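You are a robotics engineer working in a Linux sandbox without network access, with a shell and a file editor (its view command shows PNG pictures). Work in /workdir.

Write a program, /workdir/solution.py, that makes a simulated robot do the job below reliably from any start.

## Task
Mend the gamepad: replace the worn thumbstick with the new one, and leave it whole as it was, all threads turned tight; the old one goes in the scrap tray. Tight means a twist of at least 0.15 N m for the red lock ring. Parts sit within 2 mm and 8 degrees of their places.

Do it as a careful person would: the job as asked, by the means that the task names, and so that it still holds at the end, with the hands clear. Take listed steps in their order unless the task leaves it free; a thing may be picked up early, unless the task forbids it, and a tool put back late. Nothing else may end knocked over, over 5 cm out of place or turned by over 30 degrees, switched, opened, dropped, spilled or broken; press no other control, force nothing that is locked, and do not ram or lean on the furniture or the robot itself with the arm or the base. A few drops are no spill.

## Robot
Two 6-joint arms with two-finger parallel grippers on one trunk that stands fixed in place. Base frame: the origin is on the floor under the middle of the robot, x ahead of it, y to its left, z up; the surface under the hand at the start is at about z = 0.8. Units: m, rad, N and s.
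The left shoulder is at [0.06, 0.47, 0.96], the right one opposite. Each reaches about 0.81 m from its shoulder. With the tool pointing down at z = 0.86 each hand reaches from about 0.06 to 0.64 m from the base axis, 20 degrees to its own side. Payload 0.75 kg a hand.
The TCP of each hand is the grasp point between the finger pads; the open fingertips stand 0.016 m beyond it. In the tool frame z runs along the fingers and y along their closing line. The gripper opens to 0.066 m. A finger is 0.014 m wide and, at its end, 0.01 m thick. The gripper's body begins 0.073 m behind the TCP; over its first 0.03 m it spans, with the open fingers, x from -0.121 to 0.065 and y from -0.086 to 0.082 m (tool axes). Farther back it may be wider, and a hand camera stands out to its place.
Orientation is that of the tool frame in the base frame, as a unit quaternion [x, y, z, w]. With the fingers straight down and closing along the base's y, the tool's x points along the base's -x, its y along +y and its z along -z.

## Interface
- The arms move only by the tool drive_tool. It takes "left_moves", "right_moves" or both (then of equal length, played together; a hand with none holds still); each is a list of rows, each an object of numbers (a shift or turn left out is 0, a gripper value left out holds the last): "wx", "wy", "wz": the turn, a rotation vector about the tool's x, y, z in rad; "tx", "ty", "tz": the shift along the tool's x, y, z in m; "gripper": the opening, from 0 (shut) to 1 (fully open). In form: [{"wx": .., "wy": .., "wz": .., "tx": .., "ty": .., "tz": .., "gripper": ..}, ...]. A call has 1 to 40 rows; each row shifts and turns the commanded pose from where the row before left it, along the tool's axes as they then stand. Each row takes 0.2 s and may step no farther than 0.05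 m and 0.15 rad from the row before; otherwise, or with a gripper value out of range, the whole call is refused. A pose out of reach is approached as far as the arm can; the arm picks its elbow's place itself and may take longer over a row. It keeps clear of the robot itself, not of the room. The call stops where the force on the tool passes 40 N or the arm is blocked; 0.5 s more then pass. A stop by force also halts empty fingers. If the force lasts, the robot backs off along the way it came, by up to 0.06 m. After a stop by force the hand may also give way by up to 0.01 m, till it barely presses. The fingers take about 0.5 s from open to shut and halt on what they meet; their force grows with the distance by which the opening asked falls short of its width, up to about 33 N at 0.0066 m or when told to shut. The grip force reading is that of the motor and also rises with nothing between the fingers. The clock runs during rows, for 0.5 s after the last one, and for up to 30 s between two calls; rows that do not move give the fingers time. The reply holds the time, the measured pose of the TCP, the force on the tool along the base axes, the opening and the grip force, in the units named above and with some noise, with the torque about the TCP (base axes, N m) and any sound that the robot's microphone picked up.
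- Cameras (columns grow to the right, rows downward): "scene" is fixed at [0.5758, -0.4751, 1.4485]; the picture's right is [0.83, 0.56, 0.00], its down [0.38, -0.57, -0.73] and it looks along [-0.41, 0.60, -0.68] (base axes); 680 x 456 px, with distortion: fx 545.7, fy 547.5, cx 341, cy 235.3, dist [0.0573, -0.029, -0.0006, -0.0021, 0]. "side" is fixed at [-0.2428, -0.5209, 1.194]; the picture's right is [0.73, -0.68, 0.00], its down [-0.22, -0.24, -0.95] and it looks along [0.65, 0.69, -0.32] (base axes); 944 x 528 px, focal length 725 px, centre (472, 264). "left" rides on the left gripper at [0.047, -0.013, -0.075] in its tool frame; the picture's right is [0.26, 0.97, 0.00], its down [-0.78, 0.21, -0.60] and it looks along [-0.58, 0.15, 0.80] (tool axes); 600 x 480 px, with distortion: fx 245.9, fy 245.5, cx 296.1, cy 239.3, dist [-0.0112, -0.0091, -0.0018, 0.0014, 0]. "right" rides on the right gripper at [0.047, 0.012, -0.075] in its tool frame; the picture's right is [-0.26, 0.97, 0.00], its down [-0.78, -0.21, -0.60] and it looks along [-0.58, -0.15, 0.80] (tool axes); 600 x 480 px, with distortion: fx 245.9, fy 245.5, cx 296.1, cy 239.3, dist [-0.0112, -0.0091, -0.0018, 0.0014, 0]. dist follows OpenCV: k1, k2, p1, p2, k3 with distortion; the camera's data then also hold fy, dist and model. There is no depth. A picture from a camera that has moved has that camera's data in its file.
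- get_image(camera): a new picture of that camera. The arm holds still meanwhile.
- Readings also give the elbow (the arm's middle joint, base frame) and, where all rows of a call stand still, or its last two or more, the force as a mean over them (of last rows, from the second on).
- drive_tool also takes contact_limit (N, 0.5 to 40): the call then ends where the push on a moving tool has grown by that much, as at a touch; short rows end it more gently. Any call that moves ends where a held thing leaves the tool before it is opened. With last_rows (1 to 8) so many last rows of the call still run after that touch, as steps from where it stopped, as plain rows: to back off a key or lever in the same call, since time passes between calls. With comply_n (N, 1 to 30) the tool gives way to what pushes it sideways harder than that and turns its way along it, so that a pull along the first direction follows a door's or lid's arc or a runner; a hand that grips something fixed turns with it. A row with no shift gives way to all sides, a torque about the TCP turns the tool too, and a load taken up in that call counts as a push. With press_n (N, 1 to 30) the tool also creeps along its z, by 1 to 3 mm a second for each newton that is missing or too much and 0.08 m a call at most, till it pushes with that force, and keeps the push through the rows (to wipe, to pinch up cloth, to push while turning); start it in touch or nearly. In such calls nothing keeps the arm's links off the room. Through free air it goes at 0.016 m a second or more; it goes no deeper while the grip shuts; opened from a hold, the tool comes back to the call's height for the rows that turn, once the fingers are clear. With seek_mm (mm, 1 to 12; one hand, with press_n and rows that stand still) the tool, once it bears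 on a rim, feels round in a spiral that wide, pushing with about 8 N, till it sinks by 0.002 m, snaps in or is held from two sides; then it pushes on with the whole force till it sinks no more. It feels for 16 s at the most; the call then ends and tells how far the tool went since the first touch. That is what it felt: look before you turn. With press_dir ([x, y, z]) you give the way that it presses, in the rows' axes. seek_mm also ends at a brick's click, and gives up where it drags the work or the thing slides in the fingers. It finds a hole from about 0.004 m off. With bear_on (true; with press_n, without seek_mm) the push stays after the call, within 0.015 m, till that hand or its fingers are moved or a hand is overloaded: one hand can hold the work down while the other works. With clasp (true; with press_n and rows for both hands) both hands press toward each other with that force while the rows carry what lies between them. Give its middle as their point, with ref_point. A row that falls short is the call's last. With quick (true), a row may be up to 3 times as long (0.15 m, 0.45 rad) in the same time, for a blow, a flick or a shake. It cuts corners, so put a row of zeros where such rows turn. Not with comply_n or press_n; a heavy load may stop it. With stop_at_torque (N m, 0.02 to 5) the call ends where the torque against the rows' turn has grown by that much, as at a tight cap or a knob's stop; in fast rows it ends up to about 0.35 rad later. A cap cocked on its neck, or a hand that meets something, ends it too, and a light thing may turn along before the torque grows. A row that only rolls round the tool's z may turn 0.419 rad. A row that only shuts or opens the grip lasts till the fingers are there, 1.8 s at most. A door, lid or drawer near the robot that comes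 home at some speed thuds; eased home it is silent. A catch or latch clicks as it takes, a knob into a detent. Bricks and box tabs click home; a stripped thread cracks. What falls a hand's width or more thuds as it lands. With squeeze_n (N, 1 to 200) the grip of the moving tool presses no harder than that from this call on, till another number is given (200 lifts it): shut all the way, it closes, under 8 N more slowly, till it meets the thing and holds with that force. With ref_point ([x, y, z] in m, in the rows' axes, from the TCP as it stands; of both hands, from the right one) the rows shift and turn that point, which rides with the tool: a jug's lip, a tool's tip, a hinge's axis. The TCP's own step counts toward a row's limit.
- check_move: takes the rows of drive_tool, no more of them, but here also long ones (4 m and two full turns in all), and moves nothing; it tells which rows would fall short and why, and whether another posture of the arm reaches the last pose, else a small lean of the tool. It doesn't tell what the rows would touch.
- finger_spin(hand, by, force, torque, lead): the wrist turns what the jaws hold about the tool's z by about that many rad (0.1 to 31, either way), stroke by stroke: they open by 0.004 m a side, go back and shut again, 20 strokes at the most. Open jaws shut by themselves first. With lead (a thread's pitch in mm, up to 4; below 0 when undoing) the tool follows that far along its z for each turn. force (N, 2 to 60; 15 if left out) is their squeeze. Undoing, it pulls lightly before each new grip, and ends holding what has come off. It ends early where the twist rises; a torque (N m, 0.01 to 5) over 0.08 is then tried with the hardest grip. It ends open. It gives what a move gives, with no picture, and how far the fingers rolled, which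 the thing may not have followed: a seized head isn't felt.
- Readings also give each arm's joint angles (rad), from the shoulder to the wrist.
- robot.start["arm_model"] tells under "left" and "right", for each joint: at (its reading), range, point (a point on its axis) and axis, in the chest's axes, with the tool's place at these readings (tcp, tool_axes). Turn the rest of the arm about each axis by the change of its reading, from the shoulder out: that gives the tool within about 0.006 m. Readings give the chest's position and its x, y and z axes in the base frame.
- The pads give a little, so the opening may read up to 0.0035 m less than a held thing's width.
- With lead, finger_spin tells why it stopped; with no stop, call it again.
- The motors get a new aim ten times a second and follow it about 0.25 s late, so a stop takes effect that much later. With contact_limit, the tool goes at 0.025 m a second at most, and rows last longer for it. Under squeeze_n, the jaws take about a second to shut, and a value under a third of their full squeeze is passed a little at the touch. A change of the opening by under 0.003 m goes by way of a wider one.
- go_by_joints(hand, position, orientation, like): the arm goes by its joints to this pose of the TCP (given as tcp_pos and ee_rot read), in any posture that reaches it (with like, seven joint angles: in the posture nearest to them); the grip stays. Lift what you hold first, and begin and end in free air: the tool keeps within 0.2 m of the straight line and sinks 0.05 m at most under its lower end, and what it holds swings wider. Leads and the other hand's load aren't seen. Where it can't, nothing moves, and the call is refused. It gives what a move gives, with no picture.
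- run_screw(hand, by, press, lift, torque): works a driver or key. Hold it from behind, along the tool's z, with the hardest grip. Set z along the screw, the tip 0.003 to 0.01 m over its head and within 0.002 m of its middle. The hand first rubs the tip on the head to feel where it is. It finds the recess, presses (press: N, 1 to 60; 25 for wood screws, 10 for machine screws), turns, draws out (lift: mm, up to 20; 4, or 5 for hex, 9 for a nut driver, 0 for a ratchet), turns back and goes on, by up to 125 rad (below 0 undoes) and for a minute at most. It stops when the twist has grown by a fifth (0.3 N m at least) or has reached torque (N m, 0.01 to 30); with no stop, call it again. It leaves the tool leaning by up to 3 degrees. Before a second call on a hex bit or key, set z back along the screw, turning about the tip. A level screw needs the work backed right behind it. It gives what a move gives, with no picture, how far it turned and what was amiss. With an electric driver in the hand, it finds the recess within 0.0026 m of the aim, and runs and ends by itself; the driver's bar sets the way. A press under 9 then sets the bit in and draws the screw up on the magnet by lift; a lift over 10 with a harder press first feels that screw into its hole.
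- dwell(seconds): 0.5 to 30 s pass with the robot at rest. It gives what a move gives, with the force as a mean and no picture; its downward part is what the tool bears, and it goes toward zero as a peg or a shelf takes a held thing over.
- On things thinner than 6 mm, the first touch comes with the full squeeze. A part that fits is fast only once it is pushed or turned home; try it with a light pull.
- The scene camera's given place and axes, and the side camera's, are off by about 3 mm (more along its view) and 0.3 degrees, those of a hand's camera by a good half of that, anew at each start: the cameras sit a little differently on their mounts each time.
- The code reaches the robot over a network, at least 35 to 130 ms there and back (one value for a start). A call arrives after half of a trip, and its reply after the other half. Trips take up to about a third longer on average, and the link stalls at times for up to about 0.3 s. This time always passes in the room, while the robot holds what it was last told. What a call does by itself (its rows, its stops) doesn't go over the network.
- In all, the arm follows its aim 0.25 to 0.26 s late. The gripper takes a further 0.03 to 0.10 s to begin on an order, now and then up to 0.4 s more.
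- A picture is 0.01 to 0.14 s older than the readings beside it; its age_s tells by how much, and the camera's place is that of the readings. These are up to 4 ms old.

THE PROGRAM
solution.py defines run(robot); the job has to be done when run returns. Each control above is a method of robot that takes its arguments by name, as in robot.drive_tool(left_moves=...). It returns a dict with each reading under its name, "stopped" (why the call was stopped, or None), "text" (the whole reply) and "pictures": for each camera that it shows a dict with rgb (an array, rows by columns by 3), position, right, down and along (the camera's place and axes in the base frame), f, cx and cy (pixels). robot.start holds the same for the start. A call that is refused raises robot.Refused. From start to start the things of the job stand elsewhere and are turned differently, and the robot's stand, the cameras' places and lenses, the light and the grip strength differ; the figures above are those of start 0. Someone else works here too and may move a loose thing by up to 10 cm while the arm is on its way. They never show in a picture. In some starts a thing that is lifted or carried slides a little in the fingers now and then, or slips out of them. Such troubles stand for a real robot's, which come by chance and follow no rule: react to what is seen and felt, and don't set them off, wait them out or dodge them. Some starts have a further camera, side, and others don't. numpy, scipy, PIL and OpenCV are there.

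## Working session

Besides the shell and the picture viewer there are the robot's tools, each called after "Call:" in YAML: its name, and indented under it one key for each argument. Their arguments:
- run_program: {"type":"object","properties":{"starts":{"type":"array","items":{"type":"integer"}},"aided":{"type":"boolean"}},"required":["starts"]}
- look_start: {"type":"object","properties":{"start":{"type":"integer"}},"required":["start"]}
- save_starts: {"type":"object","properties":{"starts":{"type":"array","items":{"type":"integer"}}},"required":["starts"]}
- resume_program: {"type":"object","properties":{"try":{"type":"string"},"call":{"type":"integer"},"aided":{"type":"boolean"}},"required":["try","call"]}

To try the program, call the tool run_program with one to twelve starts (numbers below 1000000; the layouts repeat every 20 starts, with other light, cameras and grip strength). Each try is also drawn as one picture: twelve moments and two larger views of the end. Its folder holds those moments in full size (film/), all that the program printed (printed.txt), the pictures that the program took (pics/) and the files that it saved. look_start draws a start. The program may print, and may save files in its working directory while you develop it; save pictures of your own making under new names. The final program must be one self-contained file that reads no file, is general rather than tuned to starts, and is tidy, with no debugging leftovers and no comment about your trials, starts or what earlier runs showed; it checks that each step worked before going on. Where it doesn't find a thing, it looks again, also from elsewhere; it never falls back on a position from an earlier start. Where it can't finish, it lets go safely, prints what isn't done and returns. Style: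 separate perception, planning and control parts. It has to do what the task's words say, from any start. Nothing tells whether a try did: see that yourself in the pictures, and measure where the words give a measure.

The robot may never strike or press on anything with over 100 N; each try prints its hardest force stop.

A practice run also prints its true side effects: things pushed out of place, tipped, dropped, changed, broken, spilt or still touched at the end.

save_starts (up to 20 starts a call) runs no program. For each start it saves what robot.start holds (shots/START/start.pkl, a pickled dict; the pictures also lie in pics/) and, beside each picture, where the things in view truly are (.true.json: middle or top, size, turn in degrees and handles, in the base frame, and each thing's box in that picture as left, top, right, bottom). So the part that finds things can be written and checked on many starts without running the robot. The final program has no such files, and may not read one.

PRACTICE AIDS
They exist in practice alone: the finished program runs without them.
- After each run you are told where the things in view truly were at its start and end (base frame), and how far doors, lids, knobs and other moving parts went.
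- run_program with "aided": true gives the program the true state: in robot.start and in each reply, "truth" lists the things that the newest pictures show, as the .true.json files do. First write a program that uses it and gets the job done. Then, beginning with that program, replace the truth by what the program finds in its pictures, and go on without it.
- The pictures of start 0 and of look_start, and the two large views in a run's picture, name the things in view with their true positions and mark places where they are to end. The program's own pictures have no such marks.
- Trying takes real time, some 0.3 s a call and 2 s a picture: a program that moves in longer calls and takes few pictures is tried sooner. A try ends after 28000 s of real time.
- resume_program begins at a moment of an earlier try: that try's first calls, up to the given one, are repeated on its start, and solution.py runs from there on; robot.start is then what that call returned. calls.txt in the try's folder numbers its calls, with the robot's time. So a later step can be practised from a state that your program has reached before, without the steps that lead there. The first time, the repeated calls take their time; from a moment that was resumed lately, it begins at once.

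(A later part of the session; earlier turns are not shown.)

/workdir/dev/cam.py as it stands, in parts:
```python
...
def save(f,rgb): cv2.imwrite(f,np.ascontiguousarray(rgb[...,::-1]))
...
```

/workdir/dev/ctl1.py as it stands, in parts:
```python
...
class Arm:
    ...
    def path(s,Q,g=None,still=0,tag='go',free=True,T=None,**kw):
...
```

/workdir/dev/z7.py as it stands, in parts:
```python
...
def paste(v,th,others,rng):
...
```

```bash
cd /workdir; python - <<'E'
from PIL import Image, ImageDraw
import glob, os
S=list(range(335,347))
W,H=440,295
out=Image.new('RGB',(4*W,3*H))
for i,s in enumerate(S):
    im=Image.open(sorted(glob.glob(f'runs/060_start{s}/film/*.png'))[-1]).convert('RGB').resize((W,H))
    ImageDraw.Draw(im).text((4,4),str(s),fill=(255,0,0))
    out.paste(im,((i%4)*W,(i//4)*H))
out.save('pics/ends060.png')
for s,lo,hi in ((336,315,520),(337,315,540),(339,315,520)):
    fs=[f for f in sorted(glob.glob(f'runs/060_start{s}/pics/*.png')) if lo<=int(os.path.basename(f)[:3])<=hi]
    W,H=250,200; C=8
    out=Image.new('RGB',(C*W,((len(fs)+C-1)//C)*H))
    for i,f in enumerate(fs):
        im=Image.open(f).convert('RGB').resize((W,H))
        ImageDraw.Draw(im).text((4,4),os.path.basename(f)[:-4],fill=(255,255,0))
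        out.paste(im,((i%C)*W,(i//C)*H))
    out.save(f'pics/m060_{s}.png'); print(s,len(fs))
E
```

```text
336 33
337 35
339 26
```

View /workdir/pics/ends060.png

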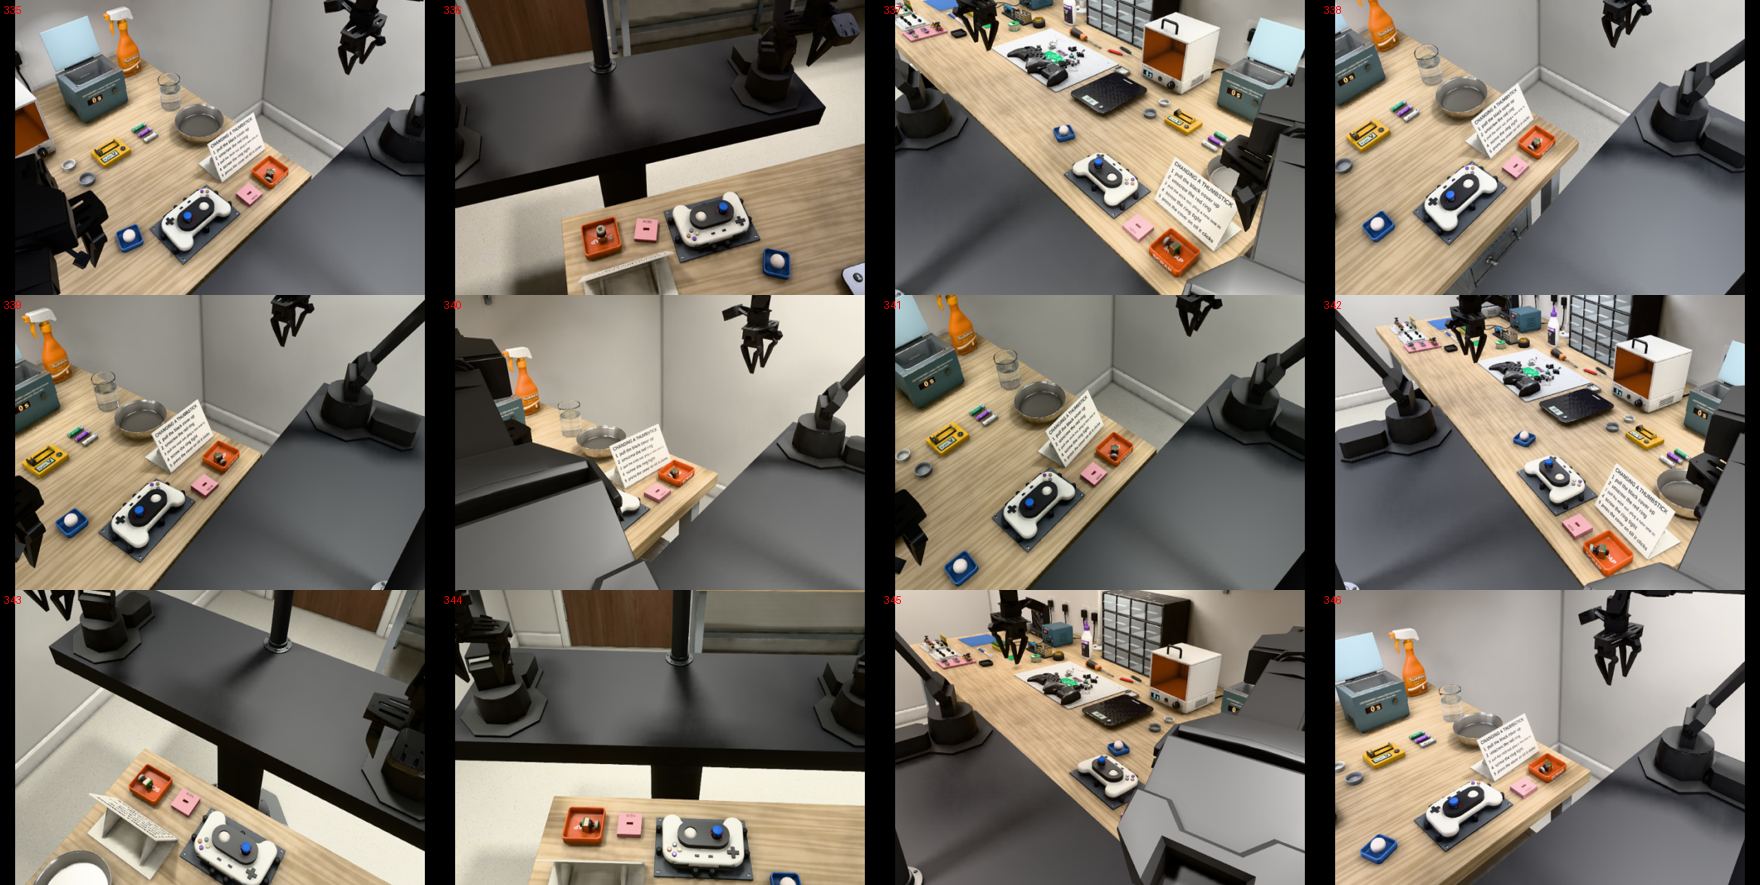

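View /workdir/pics/m060_336.png

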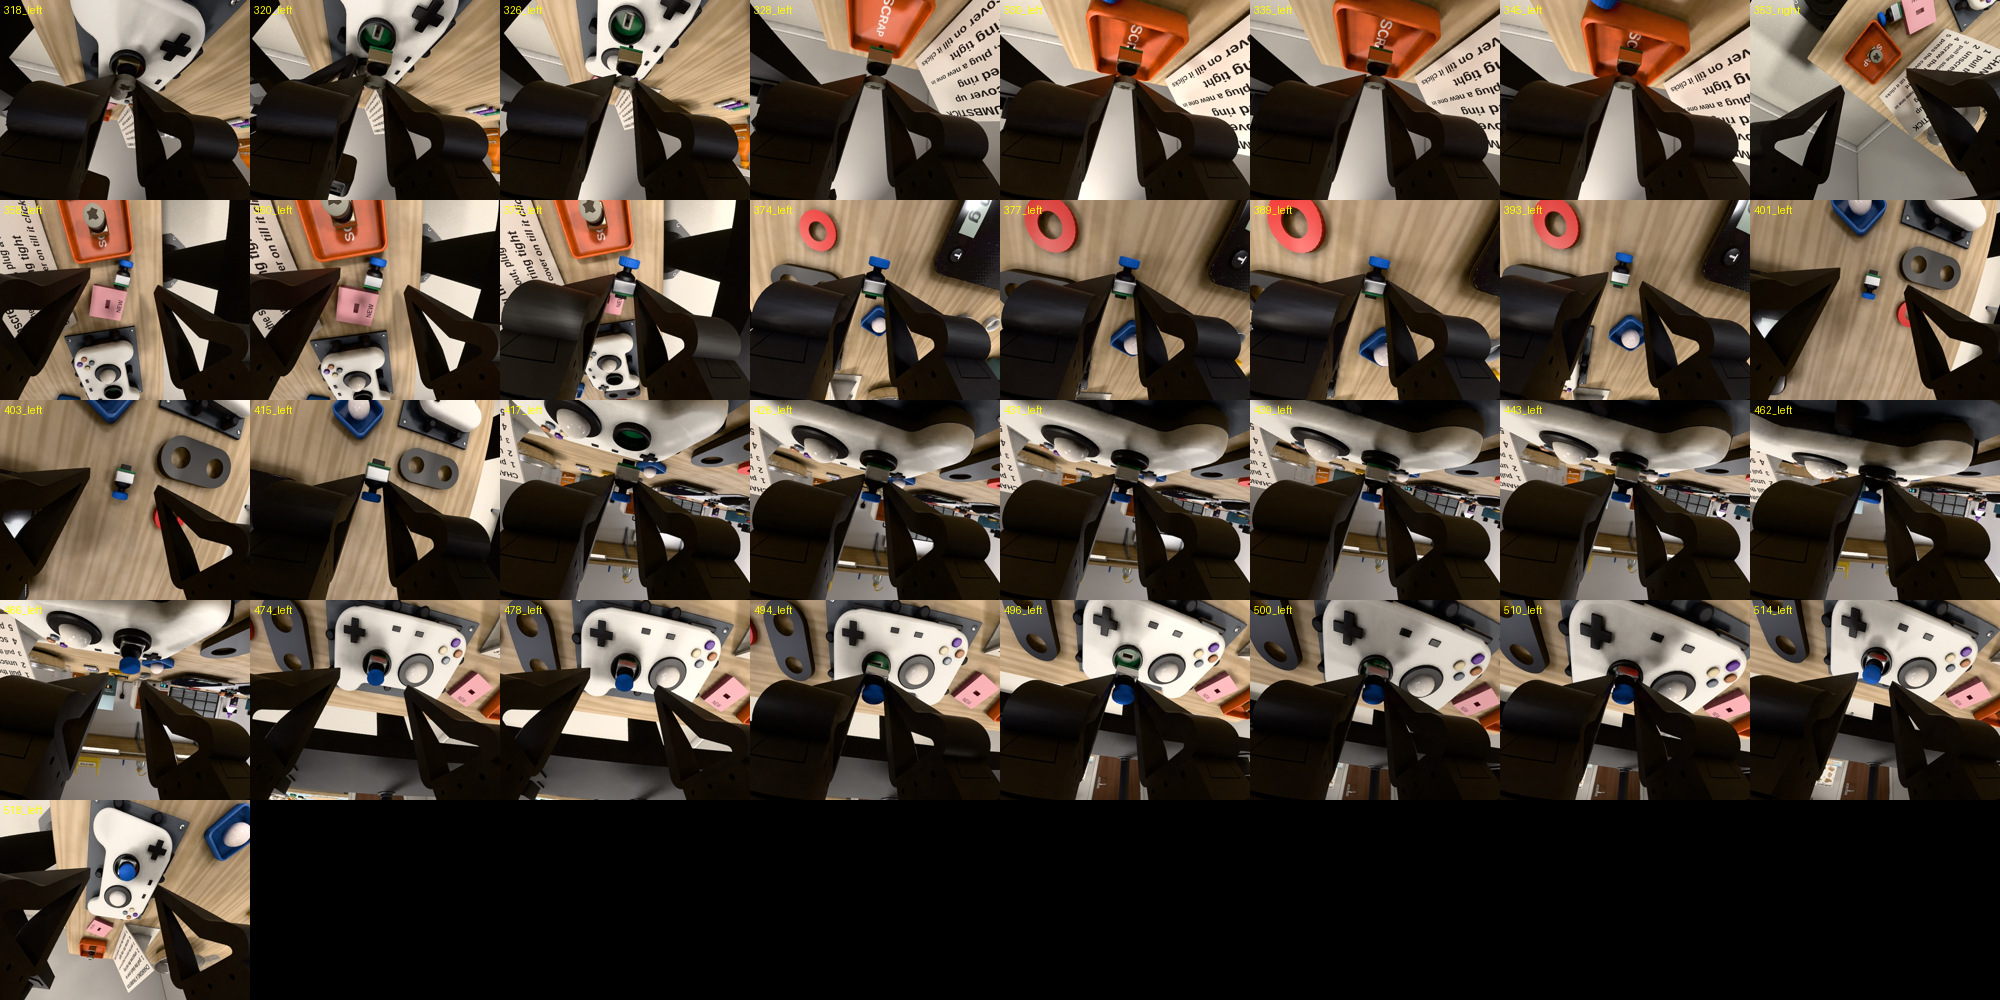

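View /workdir/pics/m060_337.png

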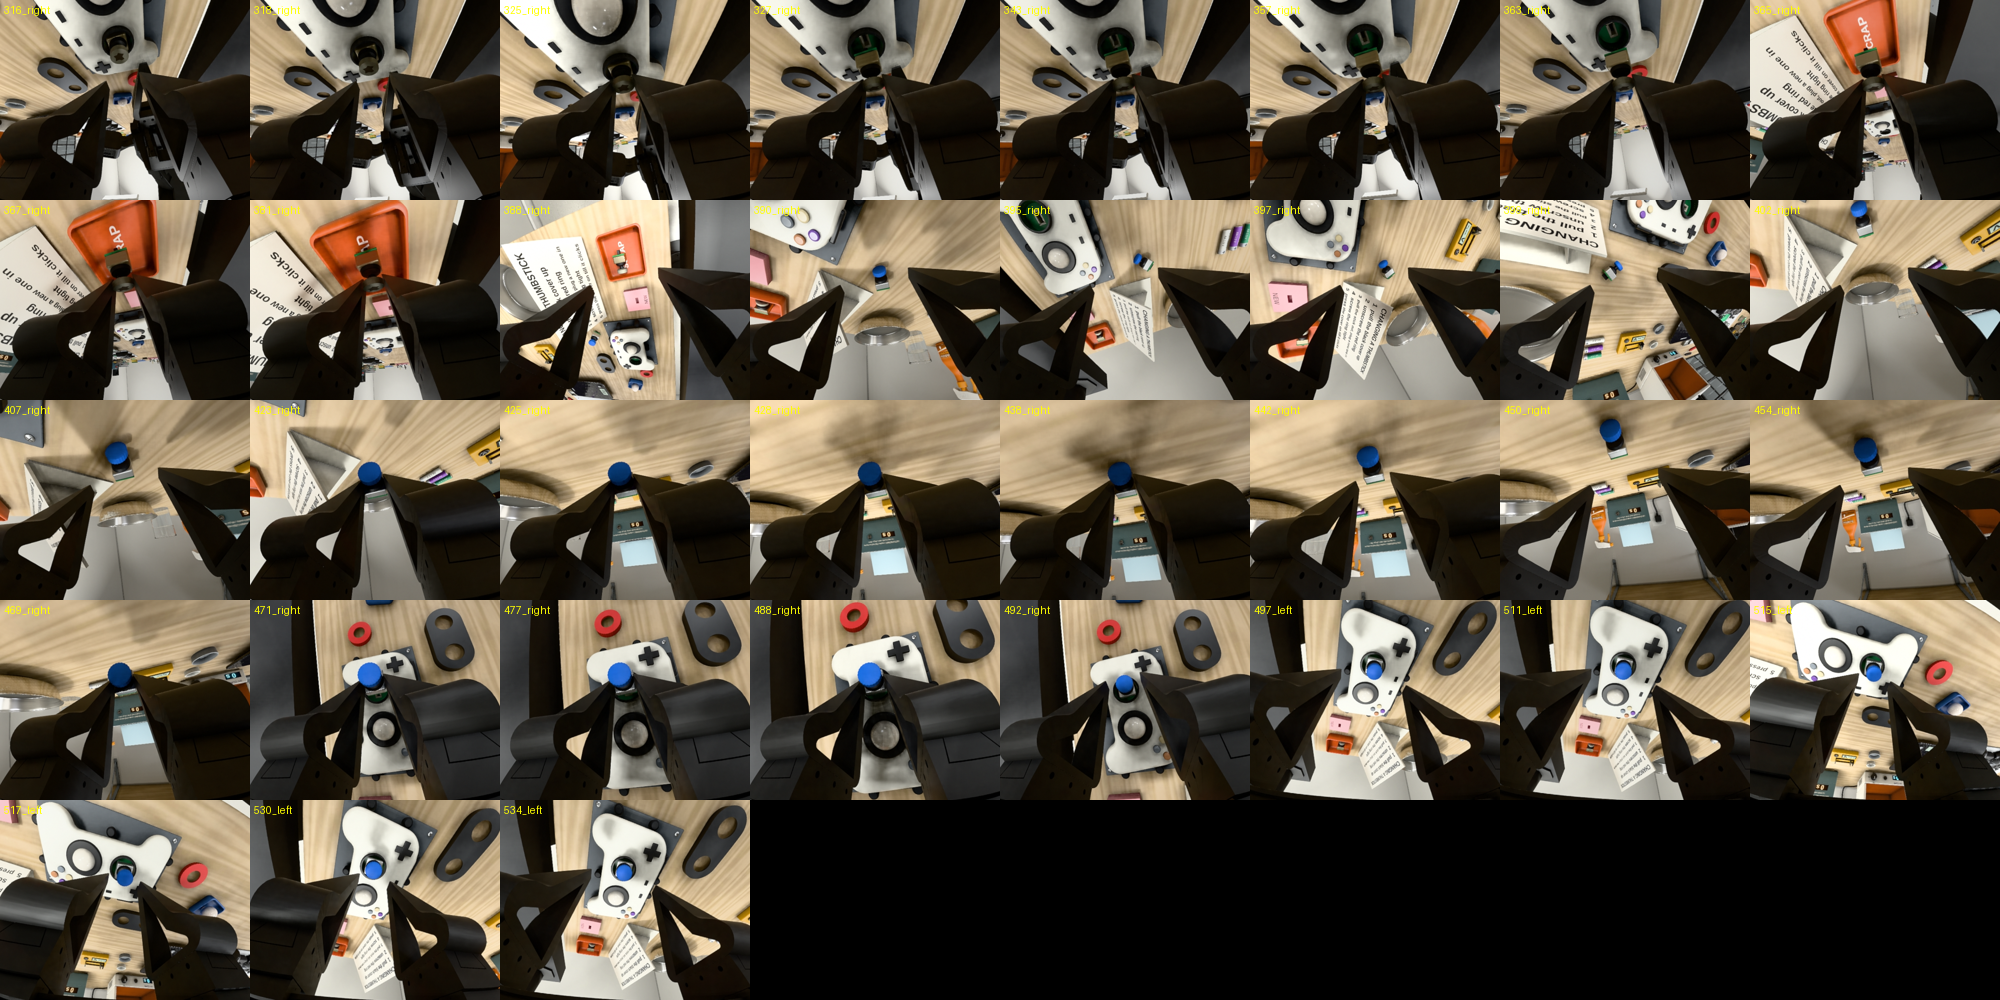

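View /workdir/pics/m060_339.png

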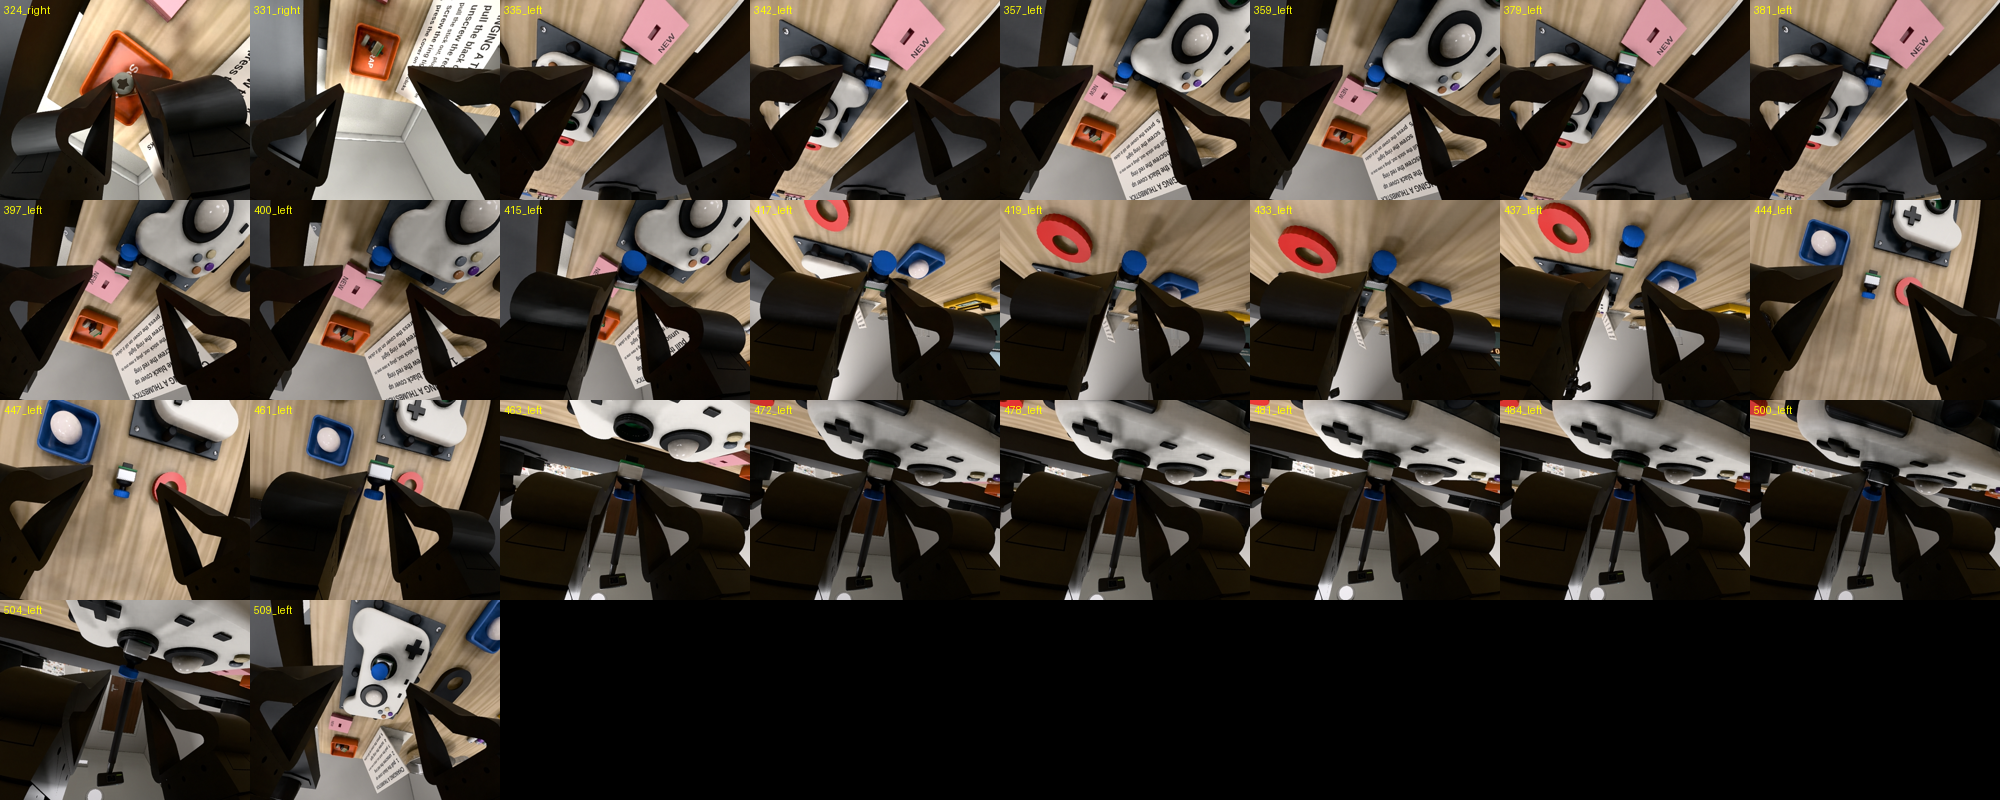

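```bash
cd /workdir; f=$(ls runs/060_start340/pics/*.png | tail -1); echo $f; cp $f pics/end340.png; cmp solution.py runs/060_start346/solution.py && cmp solution.py runs/058_start334/solution.py && echo "delivered file = tested file"; for d in runs/058_* runs/060_*; do n=$(grep -vc -E "mended|^$" $d/printed.txt); [ $n -gt 0 ] && echo "$d $n"; done; cat runs/058_*/printed.txt runs/060_*/printed.txt | grep -v '^$' | sort | uniq -c | sort -rn
```

```text
runs/060_start340/pics/734_left.png
delivered file = tested file
runs/058_start315 1
runs/058_start327 1
runs/058_start332 1
runs/060_start336 2
runs/060_start337 2
runs/060_start339 3
runs/060_start340 1
runs/060_start341 1
runs/060_start342 1
     24 The gamepad is mended.
      3 screw ring tight: the lock ring is not seen where it was
      3 plug in new stick: something is in the way of the fingers at the new thumbstick
      3 plug in new stick: no hand can take the new thumbstick to its place
      1 scrap worn stick: the worn thumbstick did not come free
      1 press cover on: the cover is not seen where it was
      1 plug in new stick: the new thumbstick is not seen where it was
      1 plug in new stick: the new thumbstick did not stay on its seat
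```

View /workdir/pics/end340.png

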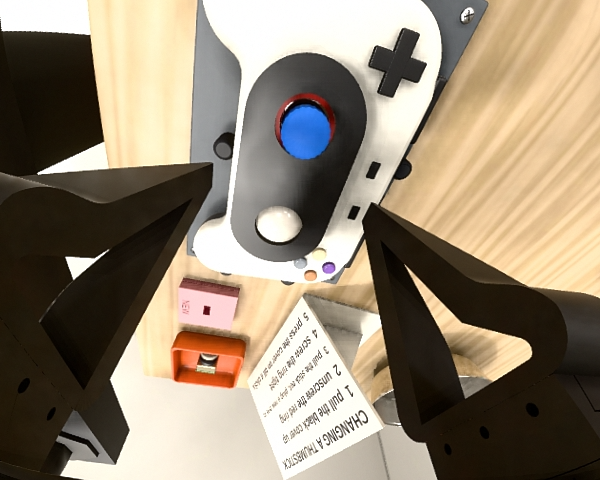

